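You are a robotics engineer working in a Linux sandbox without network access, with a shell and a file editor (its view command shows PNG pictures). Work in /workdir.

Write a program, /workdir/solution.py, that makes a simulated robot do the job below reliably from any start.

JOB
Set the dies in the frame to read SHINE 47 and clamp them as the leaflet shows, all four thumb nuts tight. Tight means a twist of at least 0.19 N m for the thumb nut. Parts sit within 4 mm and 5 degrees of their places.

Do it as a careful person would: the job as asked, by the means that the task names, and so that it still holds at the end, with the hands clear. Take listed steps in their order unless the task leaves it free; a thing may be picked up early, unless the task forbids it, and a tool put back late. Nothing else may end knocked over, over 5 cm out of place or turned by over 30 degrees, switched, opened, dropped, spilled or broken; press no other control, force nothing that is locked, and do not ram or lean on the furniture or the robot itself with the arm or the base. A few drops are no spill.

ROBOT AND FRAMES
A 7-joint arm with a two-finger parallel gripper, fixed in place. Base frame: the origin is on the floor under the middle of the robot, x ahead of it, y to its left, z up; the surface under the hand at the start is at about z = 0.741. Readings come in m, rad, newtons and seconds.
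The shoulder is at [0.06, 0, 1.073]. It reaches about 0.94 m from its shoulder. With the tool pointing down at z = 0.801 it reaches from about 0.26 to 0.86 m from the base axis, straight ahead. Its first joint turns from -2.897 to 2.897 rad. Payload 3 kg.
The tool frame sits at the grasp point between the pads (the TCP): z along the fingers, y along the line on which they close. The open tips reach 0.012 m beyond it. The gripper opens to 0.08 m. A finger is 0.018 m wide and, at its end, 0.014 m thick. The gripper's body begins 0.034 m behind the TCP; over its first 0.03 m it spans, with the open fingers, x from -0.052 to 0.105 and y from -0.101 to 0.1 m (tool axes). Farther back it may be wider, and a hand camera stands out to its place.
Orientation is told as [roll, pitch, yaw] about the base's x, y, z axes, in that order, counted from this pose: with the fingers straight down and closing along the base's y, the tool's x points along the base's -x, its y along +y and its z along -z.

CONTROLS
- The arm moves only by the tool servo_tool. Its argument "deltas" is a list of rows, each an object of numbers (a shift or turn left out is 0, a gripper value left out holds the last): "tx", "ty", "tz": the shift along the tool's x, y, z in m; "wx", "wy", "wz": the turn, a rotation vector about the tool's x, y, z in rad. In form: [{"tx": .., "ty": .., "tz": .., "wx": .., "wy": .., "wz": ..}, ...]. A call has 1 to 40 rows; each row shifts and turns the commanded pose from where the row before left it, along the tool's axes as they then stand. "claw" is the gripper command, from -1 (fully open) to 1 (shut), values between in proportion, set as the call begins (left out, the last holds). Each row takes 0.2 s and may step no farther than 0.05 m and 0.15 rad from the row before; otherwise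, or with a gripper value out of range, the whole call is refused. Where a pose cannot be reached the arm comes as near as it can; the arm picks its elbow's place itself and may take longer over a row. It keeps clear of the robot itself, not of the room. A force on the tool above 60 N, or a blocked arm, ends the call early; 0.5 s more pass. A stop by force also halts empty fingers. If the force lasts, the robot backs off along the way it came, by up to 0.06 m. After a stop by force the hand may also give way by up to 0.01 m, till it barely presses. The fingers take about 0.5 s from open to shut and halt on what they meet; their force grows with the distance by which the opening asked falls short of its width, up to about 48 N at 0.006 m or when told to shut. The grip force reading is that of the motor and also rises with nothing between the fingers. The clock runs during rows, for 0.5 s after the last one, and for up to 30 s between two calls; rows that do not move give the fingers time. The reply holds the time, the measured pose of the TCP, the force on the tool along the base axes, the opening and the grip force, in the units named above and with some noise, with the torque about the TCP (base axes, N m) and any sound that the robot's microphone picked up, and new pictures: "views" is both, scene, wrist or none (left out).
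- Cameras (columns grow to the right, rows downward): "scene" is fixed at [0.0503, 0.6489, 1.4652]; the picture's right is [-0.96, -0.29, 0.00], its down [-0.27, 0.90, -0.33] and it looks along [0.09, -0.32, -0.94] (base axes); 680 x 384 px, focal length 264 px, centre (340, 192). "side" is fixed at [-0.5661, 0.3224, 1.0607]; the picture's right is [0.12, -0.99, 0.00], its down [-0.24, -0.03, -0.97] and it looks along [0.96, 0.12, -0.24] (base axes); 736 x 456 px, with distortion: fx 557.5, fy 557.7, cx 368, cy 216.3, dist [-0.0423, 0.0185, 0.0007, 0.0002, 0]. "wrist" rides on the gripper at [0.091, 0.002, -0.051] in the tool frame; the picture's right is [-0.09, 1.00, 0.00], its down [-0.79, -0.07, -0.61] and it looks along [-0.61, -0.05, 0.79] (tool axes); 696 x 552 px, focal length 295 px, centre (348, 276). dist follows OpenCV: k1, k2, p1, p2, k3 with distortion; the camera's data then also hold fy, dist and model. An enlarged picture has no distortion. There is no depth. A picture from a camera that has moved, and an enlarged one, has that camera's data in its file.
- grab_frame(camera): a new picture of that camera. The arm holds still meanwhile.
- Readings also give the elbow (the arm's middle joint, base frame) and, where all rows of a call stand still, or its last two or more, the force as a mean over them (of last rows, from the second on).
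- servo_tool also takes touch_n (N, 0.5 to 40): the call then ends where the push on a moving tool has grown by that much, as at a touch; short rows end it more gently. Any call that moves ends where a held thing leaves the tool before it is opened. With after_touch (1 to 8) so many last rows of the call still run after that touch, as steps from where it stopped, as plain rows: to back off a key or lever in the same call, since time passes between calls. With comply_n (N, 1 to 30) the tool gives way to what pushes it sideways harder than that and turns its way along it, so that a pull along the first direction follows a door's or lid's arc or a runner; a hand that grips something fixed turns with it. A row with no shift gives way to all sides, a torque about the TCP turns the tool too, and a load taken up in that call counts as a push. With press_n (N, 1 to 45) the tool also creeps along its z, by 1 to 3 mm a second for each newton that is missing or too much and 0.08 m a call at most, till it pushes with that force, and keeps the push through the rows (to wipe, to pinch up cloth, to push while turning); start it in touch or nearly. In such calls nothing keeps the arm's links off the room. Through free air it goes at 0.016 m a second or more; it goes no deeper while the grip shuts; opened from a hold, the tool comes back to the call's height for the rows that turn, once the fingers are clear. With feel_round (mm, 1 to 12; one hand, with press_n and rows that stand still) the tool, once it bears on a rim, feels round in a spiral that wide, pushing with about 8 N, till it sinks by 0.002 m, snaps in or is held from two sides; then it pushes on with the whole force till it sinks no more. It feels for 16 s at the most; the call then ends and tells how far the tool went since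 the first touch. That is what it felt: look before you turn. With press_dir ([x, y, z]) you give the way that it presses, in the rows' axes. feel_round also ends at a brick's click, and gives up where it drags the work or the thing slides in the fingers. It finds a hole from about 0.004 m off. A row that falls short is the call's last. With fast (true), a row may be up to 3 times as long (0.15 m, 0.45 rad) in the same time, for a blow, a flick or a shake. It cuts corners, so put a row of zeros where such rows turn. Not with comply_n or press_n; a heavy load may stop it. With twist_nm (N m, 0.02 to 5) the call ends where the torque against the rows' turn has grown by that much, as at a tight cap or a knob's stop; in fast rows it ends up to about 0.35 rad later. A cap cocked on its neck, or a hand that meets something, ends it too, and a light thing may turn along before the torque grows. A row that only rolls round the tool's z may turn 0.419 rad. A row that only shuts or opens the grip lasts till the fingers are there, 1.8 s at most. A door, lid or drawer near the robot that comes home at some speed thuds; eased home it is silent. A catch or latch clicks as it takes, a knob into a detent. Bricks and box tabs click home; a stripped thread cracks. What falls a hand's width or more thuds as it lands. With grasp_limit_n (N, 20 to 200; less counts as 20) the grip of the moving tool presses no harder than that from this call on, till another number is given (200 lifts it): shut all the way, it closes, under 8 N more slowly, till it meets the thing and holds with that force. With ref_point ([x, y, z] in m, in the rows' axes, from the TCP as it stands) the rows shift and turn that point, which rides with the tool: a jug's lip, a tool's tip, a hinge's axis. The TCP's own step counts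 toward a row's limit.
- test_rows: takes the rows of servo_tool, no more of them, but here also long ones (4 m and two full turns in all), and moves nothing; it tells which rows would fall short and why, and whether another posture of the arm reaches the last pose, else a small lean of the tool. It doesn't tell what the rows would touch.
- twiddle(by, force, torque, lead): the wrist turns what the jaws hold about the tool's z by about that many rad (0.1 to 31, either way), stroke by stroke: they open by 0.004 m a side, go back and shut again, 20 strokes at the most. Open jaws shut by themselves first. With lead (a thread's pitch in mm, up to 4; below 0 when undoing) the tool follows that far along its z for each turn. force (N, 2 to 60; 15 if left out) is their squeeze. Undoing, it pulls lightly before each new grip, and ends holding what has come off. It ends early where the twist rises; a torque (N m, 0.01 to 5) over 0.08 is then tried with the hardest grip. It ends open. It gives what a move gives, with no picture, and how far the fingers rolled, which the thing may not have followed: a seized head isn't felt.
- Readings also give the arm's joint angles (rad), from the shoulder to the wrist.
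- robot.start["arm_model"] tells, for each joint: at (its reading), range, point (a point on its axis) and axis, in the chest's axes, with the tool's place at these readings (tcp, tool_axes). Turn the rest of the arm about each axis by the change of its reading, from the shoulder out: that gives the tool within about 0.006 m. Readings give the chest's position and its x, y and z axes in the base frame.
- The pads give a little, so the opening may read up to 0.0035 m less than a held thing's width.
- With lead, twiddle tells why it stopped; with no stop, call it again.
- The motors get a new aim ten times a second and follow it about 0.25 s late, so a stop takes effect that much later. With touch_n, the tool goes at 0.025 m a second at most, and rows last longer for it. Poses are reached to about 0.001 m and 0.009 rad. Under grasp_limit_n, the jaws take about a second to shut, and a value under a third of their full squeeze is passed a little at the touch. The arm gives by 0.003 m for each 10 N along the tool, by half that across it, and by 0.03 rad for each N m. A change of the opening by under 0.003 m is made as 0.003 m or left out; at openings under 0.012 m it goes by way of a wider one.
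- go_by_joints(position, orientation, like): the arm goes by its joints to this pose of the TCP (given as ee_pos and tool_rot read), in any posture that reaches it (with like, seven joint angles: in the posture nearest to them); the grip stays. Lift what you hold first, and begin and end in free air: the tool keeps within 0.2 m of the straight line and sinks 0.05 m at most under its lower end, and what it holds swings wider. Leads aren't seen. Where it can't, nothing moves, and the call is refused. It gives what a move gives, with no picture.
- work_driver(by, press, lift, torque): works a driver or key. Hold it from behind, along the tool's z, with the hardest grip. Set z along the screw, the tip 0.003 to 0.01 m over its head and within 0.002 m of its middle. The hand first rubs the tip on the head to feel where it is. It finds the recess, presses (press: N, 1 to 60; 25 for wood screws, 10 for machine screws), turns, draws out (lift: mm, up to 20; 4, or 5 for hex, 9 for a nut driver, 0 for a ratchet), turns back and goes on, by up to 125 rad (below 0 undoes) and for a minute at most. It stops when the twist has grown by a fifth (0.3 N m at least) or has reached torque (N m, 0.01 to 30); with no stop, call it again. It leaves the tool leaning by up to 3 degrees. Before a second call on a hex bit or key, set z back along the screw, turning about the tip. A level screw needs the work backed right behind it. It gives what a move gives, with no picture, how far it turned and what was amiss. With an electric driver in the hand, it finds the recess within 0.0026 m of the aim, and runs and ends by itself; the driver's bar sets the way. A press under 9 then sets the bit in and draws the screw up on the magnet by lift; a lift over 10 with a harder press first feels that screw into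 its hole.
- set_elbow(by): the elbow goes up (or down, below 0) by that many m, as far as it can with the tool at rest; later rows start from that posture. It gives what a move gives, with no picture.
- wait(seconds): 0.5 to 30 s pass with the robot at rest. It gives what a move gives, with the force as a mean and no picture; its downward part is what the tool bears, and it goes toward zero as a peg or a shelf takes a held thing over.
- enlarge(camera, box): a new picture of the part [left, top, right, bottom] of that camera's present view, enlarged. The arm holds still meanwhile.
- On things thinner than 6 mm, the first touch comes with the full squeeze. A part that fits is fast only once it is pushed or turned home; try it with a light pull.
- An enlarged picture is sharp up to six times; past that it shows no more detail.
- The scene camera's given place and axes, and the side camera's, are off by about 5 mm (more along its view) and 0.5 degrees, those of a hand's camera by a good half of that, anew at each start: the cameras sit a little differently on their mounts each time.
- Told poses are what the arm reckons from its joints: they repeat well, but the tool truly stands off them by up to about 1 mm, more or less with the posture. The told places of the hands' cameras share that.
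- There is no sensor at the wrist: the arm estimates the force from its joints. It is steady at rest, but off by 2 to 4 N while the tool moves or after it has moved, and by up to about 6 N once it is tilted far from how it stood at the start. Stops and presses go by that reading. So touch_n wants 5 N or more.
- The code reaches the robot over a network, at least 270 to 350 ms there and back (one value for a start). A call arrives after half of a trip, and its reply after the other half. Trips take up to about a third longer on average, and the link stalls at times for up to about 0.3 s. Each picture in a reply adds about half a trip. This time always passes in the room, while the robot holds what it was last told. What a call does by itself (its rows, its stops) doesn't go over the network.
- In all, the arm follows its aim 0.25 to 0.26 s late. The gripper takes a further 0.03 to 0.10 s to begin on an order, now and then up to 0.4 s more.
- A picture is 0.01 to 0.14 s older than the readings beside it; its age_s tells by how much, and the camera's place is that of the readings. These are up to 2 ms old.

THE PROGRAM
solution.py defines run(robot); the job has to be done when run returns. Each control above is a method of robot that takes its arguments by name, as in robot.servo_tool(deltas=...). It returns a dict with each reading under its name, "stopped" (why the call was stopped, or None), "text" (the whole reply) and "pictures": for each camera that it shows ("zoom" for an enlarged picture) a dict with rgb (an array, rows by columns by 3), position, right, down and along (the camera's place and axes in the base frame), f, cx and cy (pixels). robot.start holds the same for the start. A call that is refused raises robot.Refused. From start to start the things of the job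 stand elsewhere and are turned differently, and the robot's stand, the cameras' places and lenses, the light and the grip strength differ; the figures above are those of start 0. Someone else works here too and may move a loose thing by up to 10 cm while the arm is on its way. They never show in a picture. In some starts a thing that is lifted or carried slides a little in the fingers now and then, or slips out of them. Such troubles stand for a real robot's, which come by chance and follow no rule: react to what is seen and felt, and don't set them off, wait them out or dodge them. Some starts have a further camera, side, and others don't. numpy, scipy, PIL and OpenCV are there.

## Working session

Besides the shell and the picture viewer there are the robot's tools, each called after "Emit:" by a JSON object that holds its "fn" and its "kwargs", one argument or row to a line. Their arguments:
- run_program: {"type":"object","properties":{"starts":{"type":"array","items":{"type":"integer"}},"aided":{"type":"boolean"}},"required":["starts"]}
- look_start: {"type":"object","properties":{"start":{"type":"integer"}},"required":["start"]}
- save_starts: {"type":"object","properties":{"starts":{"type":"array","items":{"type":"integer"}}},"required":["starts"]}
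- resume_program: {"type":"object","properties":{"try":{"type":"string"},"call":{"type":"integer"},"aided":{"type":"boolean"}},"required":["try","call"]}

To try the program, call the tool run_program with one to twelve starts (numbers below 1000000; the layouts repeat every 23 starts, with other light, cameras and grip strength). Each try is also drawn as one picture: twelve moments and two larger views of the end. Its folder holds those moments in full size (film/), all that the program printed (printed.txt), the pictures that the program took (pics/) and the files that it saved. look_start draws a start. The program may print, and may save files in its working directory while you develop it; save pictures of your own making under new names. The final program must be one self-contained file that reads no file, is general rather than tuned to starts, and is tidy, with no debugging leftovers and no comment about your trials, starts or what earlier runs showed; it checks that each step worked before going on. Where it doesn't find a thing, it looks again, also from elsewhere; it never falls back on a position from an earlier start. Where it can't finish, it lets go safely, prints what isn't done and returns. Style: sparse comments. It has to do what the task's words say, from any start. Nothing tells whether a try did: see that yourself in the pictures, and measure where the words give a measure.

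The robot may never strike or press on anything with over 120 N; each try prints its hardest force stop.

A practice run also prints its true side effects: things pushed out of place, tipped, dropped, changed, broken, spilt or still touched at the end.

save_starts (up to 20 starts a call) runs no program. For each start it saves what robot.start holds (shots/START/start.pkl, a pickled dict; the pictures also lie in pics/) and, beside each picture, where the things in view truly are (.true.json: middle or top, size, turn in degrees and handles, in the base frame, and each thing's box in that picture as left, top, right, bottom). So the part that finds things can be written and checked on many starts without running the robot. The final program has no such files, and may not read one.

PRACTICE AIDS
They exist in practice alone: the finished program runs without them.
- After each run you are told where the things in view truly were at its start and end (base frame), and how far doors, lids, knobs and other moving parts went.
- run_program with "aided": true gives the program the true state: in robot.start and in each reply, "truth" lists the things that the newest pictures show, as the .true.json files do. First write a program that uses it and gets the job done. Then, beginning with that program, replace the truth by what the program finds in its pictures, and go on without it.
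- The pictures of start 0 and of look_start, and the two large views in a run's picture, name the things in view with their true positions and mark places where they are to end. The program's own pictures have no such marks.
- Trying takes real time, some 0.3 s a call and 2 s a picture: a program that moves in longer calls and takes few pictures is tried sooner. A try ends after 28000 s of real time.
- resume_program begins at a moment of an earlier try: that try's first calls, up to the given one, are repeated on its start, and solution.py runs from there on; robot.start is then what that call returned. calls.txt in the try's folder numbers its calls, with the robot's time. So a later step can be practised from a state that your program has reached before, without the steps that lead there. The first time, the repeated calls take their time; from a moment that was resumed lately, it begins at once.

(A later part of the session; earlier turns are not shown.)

View /workdir/v/a.png

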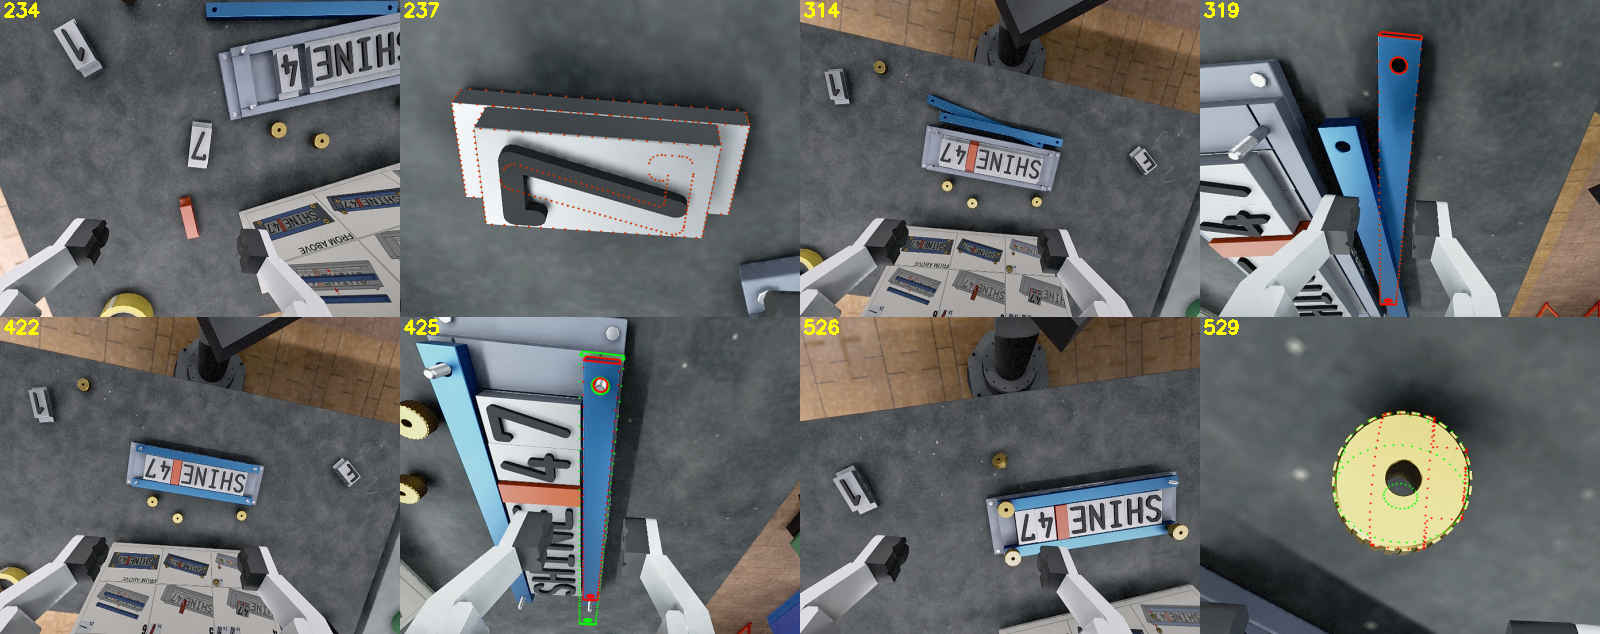

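```bash
cd /workdir && ls && wc -l src/* && cat build.sh ed.py && cat src/a_geometry.py src/b_vision.py
```

```text
base.py
build.sh
dbg.py
dev.py
devlog.py
dieposes.pkl
e.py
ed.py
ends.py
fd.py
frame0.npy
frame1.npy
frame10.npy
frame19.npy
geo1.py
geo2.py
geo3.py
geo4.py
geo5.py
inject.py
job.py
lf.py
lg.sh
mont.py
pics
rows.py
rp.py
runs
shots
show.py
solution.py
src
src_bak_030
start0
t1.py
t10.py
t11.py
t12.py
t13.py
t14.py
t15.py
t16.py
t17.py
t18.py
t19.py
t2.py
t20.py
t21.py
t3.py
t4.py
t5.py
t6.py
t7.py
t8.py
t9.py
truth.py
tw.py
v
x1.py
x2.py
x3.py
x4.py
  312 src/a_geometry.py
  213 src/b_vision.py
  162 src/c_arm.py
  213 src/d_bench.py
  151 src/e_grasp.py
   65 src/f_survey.py
  383 src/g_job.py
 1499 total
#!/bin/bash
# build.sh [devsuffix]  -> job.py (clean) and solution.py (clean + optional dev suffix)
cd /workdir; cat src/[a-z]_*.py > job.py; cat job.py $@ > solution.py; python3 -c "import solution"
def sub(f,*pairs):
    import glob
    f=glob.glob('/workdir/src/'+f+'_*.py')[0] if len(f)==1 else f
    s=open(f).read()
    for p in pairs:
        assert s.count(p[0])==1,(f,p[0],s.count(p[0]))
        if len(p)==2: s=s.replace(*p)
        else:
            i=s.index(p[0]); j=s.index(p[1],i+1) if p[1] else len(s); s=s[:i]+p[2]+s[j:]
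    open(f,'w').write(s)
"""Sets the dies to read SHINE 47 and clamps them with two bars and four thumb nuts."""
from collections import namedtuple
from contextlib import suppress
from functools import cache
from itertools import product
from operator import itemgetter

import cv2
import numpy as np
from numpy.linalg import inv, norm
from scipy import ndimage
from scipy.optimize import linprog
from scipy.spatial.transform import Rotation

MM = 0.001
UP = np.array([0.0, 0.0, 1.0])
FINGERS_DOWN = np.diag([-1.0, 1.0, -1.0, 1.0])
SHOULDER = np.array([0.06, 0.0, 1.073])
ROUGH_TABLE_HEIGHT = 0.741
FINGER_TIP = 12 * MM
FULL_OPENING = 80 * MM
TIGHT = 0.20

# The kit's proportions in mm; its true scale is measured on the frame.
POCKET_END, POCKET_FLOOR, RAIL_TOP = 130.5, 8.0, 16.5
STUD_X, STUD_Y, STUD_TOP = 145.0, 43.0, 37.8
DIE_WIDTH, DIE_HEIGHT, SPACER_WIDTH = 34.0, 21.0, 20.0
BAR_HEIGHT, NUT_WIDTH, NUT_HEIGHT, PITCH = 10.0, 26.0, 17.0, 1.2
GX, GY = 9.8, 21.6
HALF_S = [(GX, 15.4), (5, GY), (-5, GY), (-GX, 15.4), (-GX, 7.8), (-4.8, 2.2)]
GLYPHS = {
    "S": [HALF_S + [(-x, -y) for x, y in HALF_S[::-1]]],
    "H": [[(-GX, -GY), (-GX, GY)], [(GX, -GY), (GX, GY)], [(-GX, 0), (GX, 0)]],
    "I": [[(0, -GY), (0, GY)], [(-6.8, GY), (6.8, GY)], [(-6.8, -GY), (6.8, -GY)]],
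    "N": [[(-GX, -GY), (-GX, GY), (GX, -GY), (GX, GY)]],
    "E": [[(GX, GY), (-GX, GY), (-GX, -GY), (GX, -GY)], [(-GX, 0), (5.8, 0)]],
    "F": [[(GX, GY), (-GX, GY), (-GX, -GY)], [(-GX, 0), (5.8, 0)]],
    "4": [[(0.7, GY), (-GX, -9.7), (GX, -9.7)], [(4.9, 2.2), (4.9, -GY)]],
    "7": [[(-GX, 16.2), (-GX, GY), (GX, GY), (-3, -GY)]],
    "1": [[(-7.4, 11.5), (3, GY), (3, -GY)]],
}


class Trouble(Exception):
    """A step did not work."""


# ---------------------------------------------------------------- geometry

def pose(at=(0, 0, 0), turn=(0, 0, 0)):
    out = np.eye(4)
    out[:3, :3] = cv2.Rodrigues(np.array(turn, float))[0]
    out[:3, 3] = at
    return out


def level(at, yaw):
    return pose(at, (0, 0, yaw))


def raised(place, height):
    return pose(UP * height) @ place


def apply(place, points):
    return np.asarray(points) @ place[:3, :3].T + place[:3, 3]


def turn_of(place):
    return Rotation.from_matrix(place[:3, :3]).as_rotvec()


def yaw_of(place):
    return np.arctan2(-place[0, 1], place[1, 1])


def tilt_of(place):
    return np.arccos(np.clip(place[2, 2], -1, 1))


def wrap(angle, period=2 * np.pi):
    return (angle + period / 2) % period - period / 2


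def unit(vectors):
    return vectors / np.maximum(norm(vectors, axis=-1, keepdims=True), 1e-12)


def bearing(point):
    return np.arctan2(point[1] - SHOULDER[1], point[0] - SHOULDER[0])


def box(half_x, half_y, low, high, x=0.0, y=0.0):
    return [(x - half_x, y - half_y, low), (x + half_x, y + half_y, high)]


def skin(boxes, step):
    """Points spread over the faces of boxes."""
    points = []
    for low, high in boxes:
        axes = [np.linspace(a, b, int((b - a) / step) + 2) for a, b in zip(low, high)]
        grid = np.stack(np.meshgrid(*axes), -1).reshape(-1, 3)
        points.append(grid[((grid == low) | (grid == high)).any(1)])
    return np.vstack(points)


def gap(points, boxes):
    """Distance from each point to the nearest box, negative inside one."""
    out = np.maximum(boxes[:, None, 0] - points, points - boxes[:, None, 1])
    return (norm(np.maximum(out, 0), axis=-1) + np.minimum(out.max(-1), 0)).min(0)


def hidden(eye, points, boxes):
    along = (boxes[:, :, None] - eye) / (points - eye + 1e-12)
    enter, leave = along.min(1).max(-1), along.max(1).min(-1)
    return ((enter < leave) & (enter < 1) & (leave > 0)).any(0)


@cache
def hand_boxes(opening):
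    """Fingers, body, wrist and (last) camera, in the tool frame."""
    boxes = [box(9.5, thick / 2, -100, end, y=side * (opening / MM + thick) / 2)
             for side in (-1, 1) for thick, end in ((14, 12), (19, 0), (27, -8), (38, -18))]
    boxes += [box(21, 101, -110, -34), box(16, 35, -150, -43, x=-36),
              box(55, 55, -260, -95), box(45, 16, -130, -46, x=65)]
    return np.array(boxes) * MM


@cache
def hand_points(opening):
    return skin(hand_boxes(opening), 0.03)


# ---------------------------------------------------------------- the kit's shapes

def edge_rows(points, tangents, sign=0, facing=0.0, and_facing=UP):
    """Edge samples. They show where the eye is on the same side of both facings;
    sign tells whether it is brighter (1) or darker (-1) to the right of the tangent."""
    columns = [np.broadcast_to(c, points.shape) for c in (points, tangents, facing, and_facing)]
    return np.hstack(columns + [np.full((len(points), 1), sign)])


def line_edge(start, end, count, sign=0, facing=0.0):
    run = np.subtract(end, start)
    return edge_rows(start + np.outer((np.arange(count) + 0.5) / count, run), unit(run), sign, facing)


def box_edges(corners, count):
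    ends = np.array(list(product(*np.transpose(corners))))
    return [line_edge(a, b, count if a[2] == b[2] else 4)
            for a in ends for b in ends if (a <= b).all() and (a < b).sum() == 1]


def compass(count, offset=0.0):
    angles = (np.arange(count) + offset) * 2 * np.pi / count
    return np.column_stack([np.cos(angles), np.sin(angles), np.zeros(count)])


def ring_edge(radius, centre, count, sign=0):
    return edge_rows(centre + radius * compass(count), np.cross(UP, compass(count)), sign)


def flank_edges(radius, heights):
    return [edge_rows(radius * compass(48) + z * UP, UP, 0, compass(48, 0.5), -compass(48, -0.5))
            for z in heights]


def strokes(glyph):
    return [(np.array([*a, 0.0]), np.array([*b, 0.0]))
            for line in GLYPHS[glyph] for a, b in zip(line, line[1:])]


def stroke_distance(glyph, points):
    return np.min([norm(points - a - np.clip((points - a) @ (b - a) / norm(b - a) ** 2, 0, 1)[..., None]
                        * (b - a), axis=-1) for a, b in strokes(glyph)], axis=0)


def glyph_edges(glyph):
    spine, outward = [], []
    for a, b in strokes(glyph):
        for point in line_edge(a, b, int(norm(b - a) / 1.5))[:, :3]:
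            spine += [point, point]
            outward += [np.cross(UP, unit(b - a)), np.cross(UP, unit(a - b))]
    for corner in {corner for line in GLYPHS[glyph] for corner in line}:
        spine += [(*corner, 0.0)] * 16
        outward += list(compass(16))
    outward = np.array(outward)
    points = spine + 3 * outward
    outer = stroke_distance(glyph, points) > 2.99
    points, outward = points[outer], outward[outer]
    return [edge_rows(points + z * UP, np.cross(UP, outward), 1, side * outward)
            for z, side in ((18, 1), (DIE_HEIGHT, -1))]


Pattern = namedtuple("Pattern", "shape roll cue height turns image variants")


class Shape:
    """A kind of part: solid boxes, edges to match, the rolls about its y at which it can lie,
    and patterns of how it looks from above, the upright one first."""

    CELL = 2.0
    LEANS = [*compass(4) * 0.27, (0, -0.56, 0), (0, 0.56, 0)]
    SPINS = np.outer(range(1, 6), UP * np.pi / 6)

    def __init__(self, kind, scale):
        self.kind, self.mm = kind, scale * MM
        self.period = 2 * np.pi if kind in "EF471" else np.pi
        self.rolls, self.tint, self.roughness, self.patterns = np.radians([0, -90, 90, 180]), np.eye(3), 0, []
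        self.holes = np.multiply({"bar": [(-STUD_X, 0), (STUD_X, 0)], "nut": [(0, 0)]}.get(kind, []), self.mm)
        boxes, edges = getattr(self, "_die" if kind in GLYPHS else "_" + kind)()
        self.boxes = np.array(boxes) * self.mm
        self.edges = np.vstack(edges)
        self.edges[:, :3] *= self.mm
        self.points = np.vstack([skin(self.boxes, 4 * MM), self.edges[::4, :3]])
        self.middle, self.width = UP * self.points[:, 2].max() / 2, np.ptp(self.points[:, 0]) / self.mm

    def _draw(self, cue, height, turns, half_x, half_y, inside, roll=0.0, variants=()):
        """Adds a pattern; its variants are turns of the part that leave it looking much the same."""
        x, y = np.meshgrid(np.arange(-half_x, half_x + 1, self.CELL), np.arange(-half_y, half_y + 1, self.CELL))
        image = np.float32(np.tanh(inside(x, y) / 1.5))
        self.patterns.append(Pattern(self, roll, cue, height * self.mm, turns, image, variants))

    def _die(self):
        self._draw("grey", 19.5, 24, 16, 30, lambda x, y: stroke_distance(self.kind, np.dstack([x, y, 0 * x])) - 3.4,
                   variants=self.LEANS)
        self._draw("grey", 30, 24, 22, 50, lambda x, y: np.minimum(10 - abs(x), 37 - abs(y)), np.pi / 2)
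        self._draw("grey", 21, 24, 26, 50, lambda x, y: np.minimum(17 - abs(x), 40 - abs(y)), np.pi)
        boxes = [box(DIE_WIDTH / 2, 40, 0, 8), box(16.9, 31, 8, 18)]
        return boxes, box_edges(box(DIE_WIDTH / 2, 40, 0.6, 8), 18) + box_edges(boxes[1], 18) + glyph_edges(self.kind)

    def _spacer(self):
        self.tint = np.array([[2, 0.15], [-1, 0.15], [-1, 0.15]])
        self._draw("red", 11, 24, 22, 60, lambda x, y: np.minimum(12 - abs(x), 40 - abs(y)), variants=self.LEANS)
        boxes = [box(SPACER_WIDTH / 2, 40, 0, 8), box(9.9, 31, 8, 20.8)]
        return boxes, box_edges(box(SPACER_WIDTH / 2, 40, 0.6, 8), 20) + box_edges(boxes[1], 20)

    def _bar(self):
        self.rolls, self.tint = np.zeros(1), np.array([[-1.5, 0.15], [0, 0.15], [1.5, 0.15]])
        self._draw("blue", 7, 120, 172, 18, lambda x, y: np.minimum(158 - abs(x), 11 - abs(y)))
        boxes = [box(157.8, 9.8, 0, BAR_HEIGHT - 0.2)]
        holes = [ring_edge(4, (x, 0, BAR_HEIGHT), 48, 1) for x in (-STUD_X, STUD_X)]
        return boxes, box_edges(boxes[0], 40) + holes

    def _nut(self):
        self.rolls, self.roughness = np.radians([0, -55, 55, -90, 90, 180]), 2.5
        self._draw("brass", NUT_HEIGHT, 1, 18, 18, lambda x, y: 5 - abs(np.hypot(x, y) - 8.3))
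        self._draw("yellow", 13, 1, 22, 22, lambda x, y: 12 - np.hypot(x, y), np.pi / 2, self.SPINS)
        boxes = [box(x, y, 7, NUT_HEIGHT) for x, y in ((12.5, 3.3), (11.2, 6.4), (9.1, 9.1), (6.4, 11.2), (3.3, 12.5))]
        rings = [ring_edge(12.9, z * UP, 48) for z in (7, NUT_HEIGHT)]
        rings += [ring_edge(7, 0 * UP, 32), ring_edge(3.3, NUT_HEIGHT * UP, 24, 1), ring_edge(3.3, 0 * UP, 24, -1)]
        return boxes + [box(5, 5, 0, 7)], rings + flank_edges(13.1, range(8, 17, 2)) + flank_edges(7, (2, 4, 6))

    def _frame(self):
        boxes, edges = [box(178, 55, 0, POCKET_FLOOR)], []
        for s in (-1, 1):
            boxes += [box(160, 7.25, 8, RAIL_TOP, y=s * 47.75), box(14.5, 55, 8, RAIL_TOP, x=s * 145.8)]
            boxes += [box(3, 3, RAIL_TOP, STUD_TOP, s * STUD_X, y) for y in (-STUD_Y, STUD_Y)]
            edges += [line_edge((s * 140, s * 55, RAIL_TOP), (-s * 140, s * 55, RAIL_TOP), 50, -1),
                      line_edge((s * 178, -s * 40, 8), (s * 178, s * 40, 8), 20, -1, (s, 0, 1.5)),
                      line_edge((s * 130.8, s * 36, 15), (s * 130.8, -s * 36, 15), 20, -1, (-s, 0, 0.3))]
        return boxes, edges

    def lying(self, plane, roll=0.0):
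        """A part that lies on a plane, with its middle over the plane's origin."""
        rolled = pose(turn=(0, roll, 0)) @ pose(-self.middle)
        return Part(self, plane @ raised(rolled, -apply(rolled, self.points)[:, 2].min()))


class Part:
    def __init__(self, shape, place, score=1.0):
        self.shape, self.kind, self.place, self.score = shape, shape.kind, place, score
        self.fixed = False

    @property
    def centre(self):
        return apply(self.place, self.shape.middle)

    @property
    def points(self):
        return apply(self.place, self.shape.points)

    @property
    def toppled(self):
        return tilt_of(self.place) > 0.6

    def moved(self, axes, shift, turn=(0, 0, 0), score=1.0):
        """The part shifted, and turned about its middle, in the axes of a pose."""
        shift, turn = axes[:3, :3] @ shift, axes[:3, :3] @ turn
        return Part(self.shape, pose(self.centre + shift, turn) @ pose(-self.centre) @ self.place, score)

    def settled(self):
        """The part as it comes to rest on the face that is nearest to level."""
        ground, top = np.array([*self.centre[:2], self.points[:, 2].min()]), self.place[:3, 2]
        yaw = np.arctan2(top[1], top[0]) if self.kind == "nut" else yaw_of(self.place)
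        return max((self.shape.lying(level(ground, yaw), roll) for roll in self.shape.rolls),
                   key=lambda part: part.place[:3, 2] @ top)

    def distance(self, other):
        return norm(self.points - other.points, axis=1).max()

    def off_holes(self, points):
        """The points that are not in line with one of the part's holes."""
        for hole in self.shape.holes:
            points = points[norm(apply(inv(self.place), points)[:, :2] - hole, axis=1) > 7 * MM]
        return points

    def overlaps(self, other):
        return min(gap(apply(inv(a.place), [b.centre]), a.shape.boxes)[0]
                   for a, b in ((self, other), (other, self))) < 3 * MM


# ---------------------------------------------------------------- vision

Edges = namedtuple("Edges", "points pixels across step rising own")

# How far edges are sought (mm), round by round.
WIDE, CLOSE = (4, 3, 2, 1.5), (1.8, 1.2, 0.8, 0.7)


class View:
    """A picture of the wrist camera, with the hand as it then stood."""

    def __init__(self, picture, tool, opening, correction):
        self.rgb = picture["rgb"].astype(np.float32)
        self.size = np.array(self.rgb.shape[1::-1])
        self.focal = picture["f"]
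        self.lens = np.array([[self.focal, 0, picture["cx"] - 0.5], [0, self.focal, picture["cy"] - 0.5], [0, 0, 1]])
        axes = np.column_stack([picture["right"], picture["down"], picture["along"]])
        self.camera = pose(picture["position"], turn_of(axes)) @ correction
        self.tool = tool
        self.hand = hand_boxes(opening)[:-1]
        self.screens = []

    def pixels(self, points):
        """Projects points given in the camera's frame."""
        return (points @ self.lens[:2].T) / np.maximum(points[..., 2:], 1e-3)

    def shows(self, points):
        pixels, mount = self.pixels(points), inv(self.tool) @ self.camera
        inside = (points[:, 2] > 0.02) & (pixels > 6).all(1) & (pixels < self.size - 7).all(1)
        return inside & ~hidden(mount[:3, 3], apply(mount, points), self.hand)

    def shows_all(self, part):
        return self.shows(apply(inv(self.camera), part.points[::5])).mean() > 0.97

    def from_above(self, image, plane, cell, count):
        """The image as it falls on a square grid about the plane's origin, and that grid's pose."""
        grid = plane @ np.diag([cell, cell, 1, 1]) @ pose((-(count // 2), -(count // 2), 0))
        mapping = self.lens @ (inv(self.camera) @ grid)[:3, [0, 1, 3]]
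        blur = max(0.3 * cell * self.focal / norm(plane[:3, 3] - self.camera[:3, 3]), 0.3)
        return cv2.warpPerspective(cv2.GaussianBlur(image, (0, 0), blur), mapping, (count, count),
                                   flags=cv2.WARP_INVERSE_MAP | cv2.INTER_LINEAR), grid

    def cue(self, name):
        logs = np.log(self.rgb + 12)
        tints = (logs - logs[..., 1:2])[::4, ::4].reshape(-1, 3)
        cast = np.median(tints[np.argsort(norm(tints, axis=1))[:len(tints) // 2]], axis=0)
        red, green, blue = cv2.split(logs - cast)
        if name == "red":
            return np.clip(red - green - np.maximum(green - blue, 0) / 2, 0.15, 0.5) - 0.15
        if name == "blue":
            return np.clip(blue - red, 0.3, 0.65) - 0.3
        if name == "yellow":
            return np.clip(np.minimum(red, green + 0.2) - blue, 0.3, 0.8) - 0.3
        return {"grey": green, "brass": red, "warm": np.minimum(red, green) - blue}[name]

    def looks_brassy(self, part):
        pixels = self.pixels(apply(inv(self.camera), part.points))
        return np.percentile(sample(self.cue("warm"), pixels[None]), 70) > 0.06

    def outline(self, shape, seen):
        """The shape's edge samples that show when it stands at `seen` in the camera's frame."""
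        points, tangents, facing, and_facing, signs = np.hsplit(shape.edges, [3, 6, 9, 12])
        eye = inv(seen)[:3, 3]
        keep = ((eye - points) * facing).sum(1) * ((eye - points) * and_facing).sum(1) >= 0
        keep &= ~hidden(eye, points, shape.boxes + [[0.15 * MM], [-0.15 * MM]]) & self.shows(apply(seen, points))
        for part in self.screens:
            local = inv(part.place) @ self.camera @ seen
            keep &= ~hidden(apply(local, eye), apply(local, points), part.shape.boxes + [[0.4 * MM], [-0.4 * MM]])
        points = points[keep]
        pixels = self.pixels(apply(seen, points))
        along = unit(self.pixels(apply(seen, points + 1e-4 * tangents[keep])) - pixels)
        return points, pixels, along, signs[keep]

    def find_edges(self, shape, seen, reach):
        """Looks across each edge sample, up to `reach` metres, for the picture's edge.
        The edge is the sample's own unless a parallel sample lies nearer to it."""
        points, pixels, along, signs = self.outline(shape, seen)
        across = along[:, ::-1] * (-1, 1)
        scale = self.focal / apply(seen, points)[:, 2]
        step = np.maximum(reach * scale / 8, 0.4)
        if not len(points):
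            return Edges(points, pixels, across, step, step, step > 0)
        line = pixels[:, None] + np.arange(-12, 13)[:, None] * (across * step[:, None])[:, None]
        profile = np.mean([sample(self.rgb, line + k * along[:, None]) for k in range(-2, 3)], axis=0)
        slope = ndimage.gaussian_filter1d(profile @ shape.tint, 1.4, axis=1, order=1)[:, 3:-3]
        strength = norm(slope, axis=2) * (slope.sum(2) * signs >= 0)
        before, here, after = strength[:, :-2], strength[:, 1:-1], strength[:, 2:]
        peaks = here * (here >= before) * (here >= after)
        best = np.arange(len(points)), (peaks * np.exp(-(np.arange(-8, 9) / 8) ** 2)).argmax(1)
        offset = best[1] - 8 + 0.5 * (before - after)[best] / np.minimum((before + after - 2 * here)[best], -1e-6)
        found = pixels + (np.clip(offset, -9, 9) * step)[:, None] * across
        lengthwise, crosswise = (abs(found @ axis.T - (pixels * axis).sum(1)) for axis in (along, across))
        rivals = ((abs(along @ along.T) > 0.95) & (lengthwise < 4.5 * MM * scale)
                  & (crosswise < np.diag(crosswise)[:, None] - 0.5))
        rising = np.sign(slope[:, 1:-1].sum(2)[best]) * (peaks[best] > 1.8)
        return Edges(points, found, across, step, rising, (signs[:, 0] != 0) | ~rivals.any(1))

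    def misses(self, edges, seen, bloom):
        """How far the samples lie off their edges, in steps; bright areas swell by `bloom` pixels."""
        offsets = ((self.pixels(apply(seen, edges.points)) - edges.pixels) * edges.across).sum(1)
        return ((offsets - bloom * edges.rising) / edges.step)[edges.rising != 0]


def sample(image, pixels):
    return cv2.remap(image, pixels.astype(np.float32), None, cv2.INTER_CUBIC, borderMode=cv2.BORDER_REPLICATE)


def fit(shape, views, model, spread, reaches):
    """Adjusts the model's numbers till the shape's edges lie on those of the pictures.
    Gives the numbers and the share of the edges that agree."""
    values, nudges = np.zeros(len(spread) + 1), np.eye(len(spread) + 1)

    def misses(trial):
        return np.concatenate([view.misses(edges, seen, 0.4 * trial[-1])
                               for view, edges, seen in zip(views, found, model(trial[:-1] * spread))])

    for reach in reaches:
        found = [view.find_edges(shape, seen, max(reach, shape.roughness) * MM)
                 for view, seen in zip(views, model(values[:-1] * spread))]
        miss, own = misses(values), np.concatenate([edges.own[edges.rising != 0] for edges in found])
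        if len(miss) < 12:
            return values[:-1] * spread, 0.0
        slopes = np.array([misses(values + 1e-3 * nudge) - miss for nudge in nudges]) * 1e3
        for softness in (4, 3, 2, 1.5, 1.5):
            weighted = 0.3 * own * slopes / (1 + (miss / softness) ** 2)
            values = values - np.linalg.solve(weighted @ slopes.T + nudges, weighted @ miss + values)
            miss = misses(values)
    samples = sum(len(edges.points) for edges in found) - (~own).sum()
    return values[:-1] * spread, (own & (abs(miss) < 2.5)).sum() / max(samples, 1)


def refine(part, view, axes, shift, turn=(0, 0, 0), reaches=CLOSE):
    """The part moved onto its edges; shift (mm) and turn (rad) tell how freely, along the given axes."""
    def model(values):
        return [inv(view.camera) @ part.moved(axes, values[:3], values[3:]).place]

    values, score = fit(part.shape, [view], model, [*np.multiply(shift, MM), *turn], reaches)
    return part.moved(axes, values[:3], values[3:], score)


def best_of(parts):
    """The part that fits best; the first is the expected one and wins a near tie."""
    parts = list(parts)
    return max(parts, key=lambda part: part.score + 0.08 * (part is parts[0]))


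def likelier(usual, unusual, apart):
    """The usual pose of a part, unless one well apart from it fits far better."""
    return unusual if unusual.distance(usual) > apart and 0.78 * unusual.score > usual.score else usual


def match_patterns(view, patterns, plane, radius, least):
    """Parts whose pattern shows about the origin of the plane that they lie on."""
    first, hits = patterns[0], []
    image, cell = view.cue(first.cue), Shape.CELL * first.shape.mm
    count = 2 * int(radius / cell + max(first.image.shape) / 2) + 1
    grain = np.random.default_rng(0).normal(0, 0.03, (count, count)).astype(np.float32)
    for yaw in np.arange(first.turns) * np.pi / first.turns:
        top, grid = view.from_above(image, plane @ level(first.height * UP, yaw), cell, count)
        for pattern in patterns:
            for flip in range(round(pattern.shape.period / np.pi)):
                scores = cv2.matchTemplate(top + grain, np.rot90(pattern.image, 2 * flip), cv2.TM_CCOEFF_NORMED)
                peaks = (scores > least) & (scores == cv2.dilate(scores, np.ones((9, 9))))
                for spot in np.argwhere(peaks):
                    row, column = spot + np.array(pattern.image.shape) // 2
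                    ground = apply(inv(plane) @ grid, (column, row, -first.height))
                    hits.append(pattern.shape.lying(plane @ level(ground, yaw + flip * np.pi), pattern.roll))
                    hits[-1].score = scores[tuple(spot)]
    return distinct(hits)


def distinct(parts):
    kept = []
    for part in sorted(parts, key=lambda p: -p.score):
        if not any(other.overlaps(part) for other in kept):
            kept.append(part)
    return kept


def disc(size):
    return cv2.getStructuringElement(cv2.MORPH_ELLIPSE, (size, size))


def frame_candidates(view, centre):
    """Bright oblongs of the frame's proportions, as (pose, scale), the likeliest first."""
    cell, found = 3 * MM, []
    top, grid = view.from_above(view.rgb[..., 1], pose(centre + RAIL_TOP * MM * UP), cell, 361)
    top = cv2.morphologyEx(cv2.morphologyEx(top, cv2.MORPH_CLOSE, disc(7)), cv2.MORPH_OPEN, disc(29))
    for threshold in np.geomspace(30, 220, 22):
        for contour in cv2.findContours(np.uint8(top > threshold), cv2.RETR_LIST, cv2.CHAIN_APPROX_SIMPLE)[0]:
            middle, sides, angle = cv2.minAreaRect(contour)
            length, width = max(sides) * cell, min(sides) * cell
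            if 0.28 < length < 0.45 and 0.09 < width < 0.16:
                at = apply(grid, (*middle, -RAIL_TOP * MM))
                across = bearing(at) - np.pi / 2
                yaw = across + wrap(np.radians(angle + 90 * (sides[0] < sides[1])) - across, np.pi)
                score = cv2.contourArea(contour) / np.prod(sides) - abs(np.log(length / width / 3.15))
                found.append((score, level(at, yaw), length / 0.358))
    return [entry[1:] for entry in sorted(found, key=lambda entry: -entry[0])[:6]]


def fit_frame(views, place, scale, reaches, free_mount=False):
    """The frame and, from varied views, the error in the camera's told mounting."""
    def model(values):
        frame = place @ level(values[:3], values[3]) @ np.diag([1 + values[4]] * 3 + [1])
        return [inv(view.camera @ pose(values[5:8], values[8:])) @ frame for view in views]

    mounting = np.array([0.003] * 3 + [0.005] * 3) * (1 if free_mount else 1e-3)
    values, score = fit(Shape("frame", scale), views, model, [0.02, 0.02, 0.008, 0.1, 0.06, *mounting], reaches)
    frame = Part(Shape("frame", scale * (1 + values[4])), place @ level(values[:3], values[3]), score)
    return frame, pose(values[5:8], values[8:])
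```

```bash
cd /workdir && cat src/c_arm.py src/d_bench.py
```

```text
# ---------------------------------------------------------------- the arm

def upright_tool(at, yaw, pitch=0.0):
    return level(at, yaw) @ pose(turn=(0, pitch, 0)) @ FINGERS_DOWN


def lean_and_twist(tool):
    """The tool's lean from straight down, and its yaw counted from the middle of the wrist's range."""
    lean = unit(np.array([tool[1, 2], -tool[0, 2], 0])) * np.arccos(np.clip(-tool[2, 2], -1, 1))
    return lean, wrap(yaw_of(pose(turn=-lean) @ tool @ FINGERS_DOWN) - bearing(tool[:3, 3]) - np.pi / 4)


def overreach(tool):
    flange = tool[:3, 3] - 0.207 * tool[:3, 2] - SHOULDER
    return norm(flange - 0.088 * unit(flange - flange @ tool[:3, 2] * tool[:3, 2])) - 0.713


def reachable(tool, slack=0.0):
    near = norm((apply(tool, [0 * UP, -0.207 * UP]) - SHOULDER)[:, :2], axis=1).min()
    return overreach(tool) < slack and near > 0.24 - slack and abs(lean_and_twist(tool)[1]) < 2.62 + 20 * slack


def drawn_in(tool):
    """The pose, shifted toward the robot till it is within the arm's length."""
    inward = -unit((tool[:3, 3] - SHOULDER) * (1, 1, 0))
    for _ in range(8):
        tool = pose(inward * max(0, overreach(tool) + 3 * MM)) @ tool
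    return tool


def between(start, goal, step=0.04):
    """Poses on the straight way to the goal, turning the way that the wrist's range allows."""
    (lean, twist), (end_lean, end_twist) = lean_and_twist(start), lean_and_twist(goal)
    yaw = twist + bearing(start[:3, 3]) + np.pi / 4
    turn = end_twist + bearing(goal[:3, 3]) + np.pi / 4 - yaw
    shift = goal[:3, 3] - start[:3, 3]
    count = 1 + int(max(norm(shift) / step, np.hypot(turn, norm(end_lean - lean)) / 0.13))
    return [pose(start[:3, 3] + shift * t, lean + (end_lean - lean) * t) @ upright_tool((0, 0, 0), yaw + turn * t)
            for t in np.arange(1, count + 1) / count]


def through(corners, step):
    return [tool for a, b in zip(corners, corners[1:]) for tool in between(a, b, step)]


def claw_for(opening):
    return float(np.clip(1 - 2 * opening / FULL_OPENING, -1, 1))


class Arm:
    def __init__(self, robot):
        self.robot, self.reading = robot, robot.start
        self.correction = np.eye(4)
        self.held = None
        self.trail = [(np.eye(4), self.tool)]
        self.first_view = self.look()
        self.mount = inv(self.tool) @ self.first_view.camera

    @property
    def tool(self):
        turn = Rotation.from_euler("xyz", self.reading["tool_rot"]).as_rotvec()
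        return pose(self.reading["ee_pos"], turn) @ FINGERS_DOWN

    @property
    def opening(self):
        return self.reading["width"]

    @property
    def joints(self):
        return self.reading["joint angles"]

    def look(self):
        picture = self.robot.grab_frame(camera="wrist")["pictures"]["wrist"]
        return View(picture, self.tool, self.opening, self.correction)

    def zoom(self, points):
        size = self.first_view.size
        pixels = np.clip(self.first_view.pixels(apply(inv(self.tool @ self.mount), points)), 0, size)
        half = size * np.clip(((np.ptp(pixels, axis=0) + 60) / size).max(), 0.25, 0.98) / 2
        middle = np.clip((pixels.min(0) + pixels.max(0)) / 2, half, size - half)
        reply = self.robot.enlarge(camera="wrist", box=[int(v) for v in (*(middle - half), *(middle + half))])
        return View(reply["pictures"]["zoom"], self.tool, self.opening, self.correction)

    def aim(self):
        """The commanded pose. The motors round it, so the sum of the rows is laid onto several readings."""
        star = 0.12 * np.vstack([np.eye(3), -np.eye(3)])
        summed, read = (np.vstack([apply(place, star) for place in places]) for places in zip(*self.trail))
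        turn = Rotation.align_vectors(read - read.mean(0), summed - summed.mean(0))[0].as_rotvec()
        return pose(read.mean(0), turn) @ pose(-summed.mean(0)) @ self.trail[-1][0]

    def follow(self, poses, opening=None, **options):
        if opening is not None:
            options["claw"] = claw_for(opening)
        start, gripped = self.aim(), self.opening
        steps = [inv(a) @ b for a, b in zip([start] + poses, poses)]
        rows = [dict(zip(("tx", "ty", "tz", "wx", "wy", "wz"), map(float, (*step[:3, 3], *turn_of(step)))))
                for step in steps] + [{}]
        for first in range(0, len(rows), 40):
            self.reading = self.robot.servo_tool(deltas=rows[first:first + 40], **options)
            if stopped := self.reading["stopped"] or "":
                break
        move, (shift, turn) = inv(start) @ poses[-1], self.error(poses[-1])
        on_course = not stopped and shift < 1.3 * MM + 0.007 * norm(move[:3, 3]) and turn < 0.015
        self.trail = self.trail[-7:] * int(on_course) + [(self.trail[-1][0] @ move, self.tool)]
        if self.held and ("left the tool" in stopped or self.opening < gripped - 4 * MM):
            raise Trouble(f"the {self.held.kind} slipped out")
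        if stopped and "touch_n" not in options:
            raise Trouble(stopped)

    def error(self, goal):
        off = inv(goal) @ self.tool
        return norm(off[:3, 3]), norm(turn_of(off))

    def settle(self, goal):
        for _ in range(2):
            shift, turn = self.error(goal)
            if shift > 0.8 * MM or turn > 0.007:
                self.follow(between(self.tool, goal, 0.01))
        shift, turn = self.error(goal)
        if shift > 2 * MM or turn > 0.02:
            raise Trouble("the hand fell short of its pose")

    def ease(self, goal, touch=8):
        """A gentle straight move that ends at a touch; tells whether it arrived."""
        self.follow(between(self.tool, goal, 4 * MM), touch_n=touch)
        return self.error(goal)[0] < 2 * MM

    def rise(self, height):
        self.follow(between(self.tool, raised(self.tool, height), 0.012))

    def grip(self, opening):
        self.reading = self.robot.servo_tool(deltas=[{}] * 4, claw=claw_for(opening))

    def roll(self, angle, step):
        start = self.aim()
        self.follow([start @ level((0, 0, 0), part) for part in np.linspace(0, angle, int(abs(angle) / step) + 2)])

    def straighten(self):
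        """Brings the elbow back over the arm's line; the hand has to be high up in free air."""
        at, turn = self.reading["ee_pos"], self.reading["tool_rot"]
        like = [float(bearing(at)), 0, 0, self.joints[3], 0, 1, float(-lean_and_twist(self.tool)[1] - np.pi / 4)]
        with suppress(self.robot.Refused):
            self.reading = self.robot.go_by_joints(position=at, orientation=turn, like=like)
            self.trail = [(np.eye(4), self.tool)]

    def twiddle(self, angle):
        """Screws down the nut between the fingers and unwinds the wrist.
        Tells how far the fingers turned and whether the nut felt tight."""
        wrist = self.joints[-1]
        reply = self.reading = self.robot.twiddle(by=angle, force=15, torque=TIGHT, lead=PITCH)
        self.trail = [(np.eye(4), self.tool)]
        self.roll(wrist - self.joints[-1], 0.14)
        return reply["fingers rolled"], "twist" in (reply["stopped"] or "")

    def wring(self, angle):
        """One slow stroke with the hardest grip, which tightens further than twiddling does."""
        opening = self.opening
        self.grip(0)
        self.roll(angle, 0.015)
        self.grip(opening)


# ---------------------------------------------------------------- what lies where

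class Bench:
    """The frame, the loose parts, and a map of the table round them."""

    CELL, COUNT = 4 * MM, 401
    CLUTTER_HEIGHT = 0.30

    def __init__(self, frame, views):
        self.frame, self.parts, self.snags, frame.fixed = frame, [], [], True
        self.height, self.mm = frame.place[2, 3], frame.shape.mm
        self.shapes = {kind: Shape(kind, self.mm / MM) for kind in (*GLYPHS, "spacer", "bar", "nut")}
        self.bare = self._bare_table(views)
        self._map_clutter()

    def at(self, x, y, z, yaw=0.0):
        """A pose given in the kit's mm on the frame."""
        return self.frame.place @ level(np.multiply((x, y, z), self.mm), yaw)

    def cells(self, points):
        index = np.rint(apply(inv(self.frame.place), points)[..., :2] / self.CELL).astype(int) + self.COUNT // 2
        index = np.clip(index, 0, self.COUNT - 1)
        return index[..., 1], index[..., 0]

    def spots(self, mask):
        rows, columns = (np.argwhere(mask) - self.COUNT // 2).T * self.CELL
        return apply(self.frame.place, np.column_stack([columns, rows, 0 * rows]))

    def loose(self, kind):
        return [part for part in self.parts if part.kind == kind and not part.fixed]

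    def fixed_points(self):
        return np.vstack([part.points for part in [self.frame, *self.parts] if part.fixed])

    def solid_points(self, *ignored):
        return np.vstack([part.points for part in [self.frame, *self.parts] if part not in ignored])

    def _depth(self, mask):
        return (ndimage.distance_transform_edt(mask) - ndimage.distance_transform_edt(~mask)) * self.CELL

    def _relief(self, points, width):
        heights = np.zeros((self.COUNT, self.COUNT))
        np.maximum.at(heights, self.cells(points), points[:, 2] - self.height)
        return cv2.dilate(heights, disc(width))

    def _bare_table(self, views):
        """Grows the even, dark surface outward from the frame, picture by picture."""
        bare = np.zeros((self.COUNT, self.COUNT), bool)
        ring, ground = abs(self._depth(self._relief(self.frame.points, 3) == 0) - 0.03) < 0.02, self.spots(~bare)
        for view in sorted(views, key=lambda v: norm(v.camera[:3, 3] - self.frame.centre)):
            top, _ = view.from_above(np.log(view.rgb + 12), self.frame.place, self.CELL, self.COUNT)
            rough = np.max([ndimage.gaussian_gradient_magnitude(colour, 1) for colour in cv2.split(top)], axis=0)
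            shown = view.shows(apply(inv(view.camera), ground)).reshape(bare.shape)
            labels = ndimage.label(ndimage.binary_opening(shown & (rough < 0.06), disc(3)))[0]
            seeds = (bare | ring) & (labels > 0)
            for label in np.flatnonzero(np.bincount(labels[seeds]) > 60):
                if abs(np.median(top[labels == label], axis=0) - np.median(top[seeds], axis=0)).max() < 0.4:
                    bare |= labels == label
        return bare

    def _map_clutter(self):
        """What is neither table nor a known part counts as tall, except on the robot's own side."""
        self.bare |= self._relief(self.solid_points(), 5) > 0
        free = cv2.morphologyEx(cv2.dilate(np.uint8(self.bare), disc(3)), cv2.MORPH_CLOSE, disc(13))
        front = np.int32(np.argwhere(free[:self.COUNT // 2])[:, ::-1])
        self.inland = self._depth(cv2.fillConvexPoly(free, cv2.convexHull(front), 1) > 0)
        robot = np.column_stack(self.cells(SHOULDER + 0.4 * compass(16)))[:, ::-1]
        cv2.fillConvexPoly(free, cv2.convexHull(np.int32(np.vstack([front, front - (0, 40), robot]))), 1)
        broad = cv2.dilate(cv2.morphologyEx(1 - free, cv2.MORPH_OPEN, np.ones((41, 41))), disc(15)) > 0
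        self.off_leaflet, self.off_clutter = self._depth((free > 0) | ~broad), self._depth((free > 0) | broad)

    def room(self, points):
        """How far the points keep from clutter and from the leaflet, which leans back."""
        heights = points[:, 2] - self.height
        low = heights < self.CLUTTER_HEIGHT
        here = self.cells(points[low])
        ahead = self.cells(points[low] - 0.45 * np.outer(heights[low], self.frame.place[:3, 1]))
        leaflet = np.maximum(self.off_leaflet[here], self.off_leaflet[ahead])
        return np.minimum(leaflet, self.off_clutter[here] - 0.015).min(initial=1.0)

    def clearance(self, place, boxes, obstacles):
        """The gap from boxes at a pose to the obstacle points."""
        local = apply(inv(place), obstacles)
        local = local[((local > boxes.min((0, 1)) - 0.02) & (local < boxes.max((0, 1)) + 0.02)).all(1)]
        return gap(local, boxes).min(initial=0.02)

    def route(self, start, goal, opening, held):
        """Poses that lead over the parts and round the clutter."""
        body = hand_points(opening)
        if held:
            body = np.vstack([body, held.points])
        relief = self._relief(self.solid_points(), 9) + self.height + 8 * MM

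        def turned_as(tool, at):
            return pose(at - tool[:3, 3]) @ tool

        hub = self.at(0, -50, 0)[:3, 3]
        detours = ([], [turned_as(start, goal[:3, 3])], [turned_as(goal, start[:3, 3])],
                   [turned_as(start, hub), turned_as(goal, hub)])
        wanted = min(0.01, self.room(apply(start, body)), self.room(apply(goal, body))) - 5 * MM
        for floor, detour in product((0, self.height + self.CLUTTER_HEIGHT + 0.04), detours):
            corners = [start, *detour, goal]
            for tool in through(corners, 0.012):
                swept = apply(tool, body)
                floor = max(floor, tool[2, 3] + (relief[self.cells(swept)] - swept[:, 2]).max())
            corners = [drawn_in(raised(corner, max(0, floor - corner[2, 3]))) for corner in corners]
            way = through(corners, 0.012)
            if all(reachable(tool, 2 * MM) and self.room(apply(tool, body)) > wanted for tool in way):
                break
        return through([start, *corners, goal], 0.025 if held else 0.04)

    def support(self, part, obstacles):
        """The plane on which a part would come to rest, as a pose under its middle."""
        axes = level((*part.centre[:2], self.height), yaw_of(part.place))
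        half = abs(apply(inv(axes), part.points)).max(0)[:2] - 3 * MM
        under = apply(inv(axes), part.off_holes(obstacles))
        under = np.vstack([under[(abs(under[:, :2]) < half).all(1)], np.sign(compass(4, 0.5)) * (*half, 0)])
        slope_x, slope_y, height = linprog(UP, under * (-1, -1, 0) - UP, -under[:, 2], bounds=(-0.45, 0.45)).x
        return axes @ pose(height * UP, np.arctan([slope_y, -slope_x, 0]))

    def fitted(self, part, view, shift, reaches=CLOSE):
        """The part fitted to a picture. It lies level on some face, unless it rests or leans on another."""
        def laid_on(plane):
            guesses = sorted((part.shape.lying(plane, roll) for roll in rolls), key=part.distance)
            return best_of(refine(guess, view, plane, shift, (0, 0, 0.1), reaches) for guess in guesses)

        def unless_sunk(seen):
            if self.support(seen, np.vstack([other.points for other in others if other.fixed]))[2, 3] > seen.centre[2]:
                seen.score = 0.0
            return seen

        others = [other for other in (self.frame, *self.parts)
                  if other is not part and (other.fixed or not other.overlaps(part))]
        view.screens = [other for other in others if other.fixed or norm(other.centre - part.centre) < 0.12]
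        obstacles = np.vstack([other.points for other in others])
        axes = level((*part.centre[:2], part.points[:, 2].min()), yaw_of(part.place))
        for ledge in self.height + np.array([0, POCKET_FLOOR, RAIL_TOP]) * self.mm:
            if abs(axes[2, 3] - ledge) < 3.5 * MM:
                axes[2, 3] = ledge
        rolls = part.shape.rolls if part.toppled or reaches != WIDE and part.kind not in GLYPHS else [0]
        usual = laid_on(axes)
        extent = abs(apply(inv(axes), part.points)).max(0) + (5 * MM, 5 * MM, 0.1)
        if self.clearance(axes, np.array([[-extent, extent]]), obstacles) > 0:
            return usual
        plane = self.support(part, obstacles)
        if abs(plane[2, 3] - axes[2, 3]) > 3 * MM:
            usual = best_of([laid_on(plane), unless_sunk(usual)])
        turn = (0.01, 0.05, 0.05) if part.kind == "bar" else (0.12, 0.12, 0.05)
        guesses = [part, *(usual.moved(axes, 3 * MM * UP, way * turn) for way in compass(4))]
        leaning = best_of(refine(guess, view, axes, (3, 3, 4), turn, reaches) for guess in guesses)
        return likelier(usual, unless_sunk(leaning), 3.5 * MM)

    def update(self, view, centre, radius, wanted=None):
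        """Brings the list of parts up to date with a picture. A wanted kind is also sought tipped or toppled."""
        def gone(part):
            if part.fixed or norm((part.centre - centre)[:2]) > radius - 0.04 or not view.shows_all(part):
                return False
            return refine(part, view, part.place, (0.2, 0.2, 0.2), reaches=(2,)).score < 0.65

        self.parts, table = [part for part in self.parts if not gone(part)], pose((*centre[:2], self.height))
        for kinds in (["bar"], ["nut"], GLYPHS, ["spacer"]):
            for part in self._detect(view, [self.shapes[kind].patterns[0] for kind in kinds], table, radius):
                if part.kind == wanted or part.score > 0.82 or part.place[2, 3] < self.height + 2 * MM:
                    self._admit(part)
        for pattern in self.shapes[wanted].patterns if wanted else ():
            if all(part.score < 0.82 for part in self.loose(wanted)):
                for part in self._detect(view, [pattern], table, radius, thorough=True):
                    self._admit(part)
        self._map_clutter()

    def _detect(self, view, patterns, table, radius, thorough=False):
        """New parts that show one of the patterns, be they on the table or higher up in the line of sight."""
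        def in_sight(part, height):
            return part.moved(table, ray / ray[2] * (self.height + height - part.points[:, 2].min()))

        least = 0.74 if len(patterns) > 1 else 0.52 if thorough and not patterns[0].roll else 0.65
        dies = {*GLYPHS, "spacer"} if thorough else set()
        for hit in match_patterns(view, patterns, table, radius, least):
            if self.inland[self.cells(hit.centre)] < -0.045 or not view.shows_all(hit):
                continue
            if hit.kind == "nut" and not view.looks_brassy(hit):
                continue
            face = level((*hit.centre[:2], self.height + patterns[0].height), yaw_of(hit.place))
            ray = view.camera[:3, 3] - face[:3, 3]
            lifted = [in_sight(hit, height * MM) for height in (9, 18, 29)]
            similar = [old for old in self.parts if (old.kind == hit.kind and (old.fixed or old.score > 0.82)
                                                     or old.kind != hit.kind and {old.kind, hit.kind} <= dies)]
            if any(old.overlaps(part) for old, part in product(similar, [hit, *lifted])):
                continue
            guesses, obstacles = [hit], self.solid_points(*filter(hit.overlaps, self.loose(hit.kind)))
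            for plane in (self.support(part, obstacles) for part in lifted):
                if plane[2, 3] > self.height + 3 * MM:
                    guesses += [guess for guess in match_patterns(view, patterns, plane, 0.025, least)[:1]
                                if all(norm(guess.centre - other.centre) > 2 * MM for other in guesses)]
            guesses.sort(key=lambda guess: -guess.score)
            for turn in patterns[0].variants if thorough else ():
                guesses.append(in_sight(Part(hit.shape, face @ pose(turn=turn) @ inv(face) @ hit.place), 0))
            part = best_of(self.fitted(guess, view, (5, 5, 0.5), WIDE) for guess in guesses)
            if part.score > (0.5 if part.kind == "spacer" else 0.66):
                yield Part(part.shape, part.place, (hit.score + part.score) / 2)

    def _admit(self, part):
        """Lists a part in place of less likely ones at its spot. Of a die's face the newest reading counts."""
        def gives_way(old):
            if old.fixed or part.toppled and not old.toppled:
                return False
            return old.score < part.score or not part.toppled and {old.kind, part.kind} <= set(GLYPHS)

        rivals = [old for old in self.parts if old.overlaps(part)]
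        if all(map(gives_way, rivals)):
            self.parts = [old for old in self.parts if old not in rivals] + [part]
```

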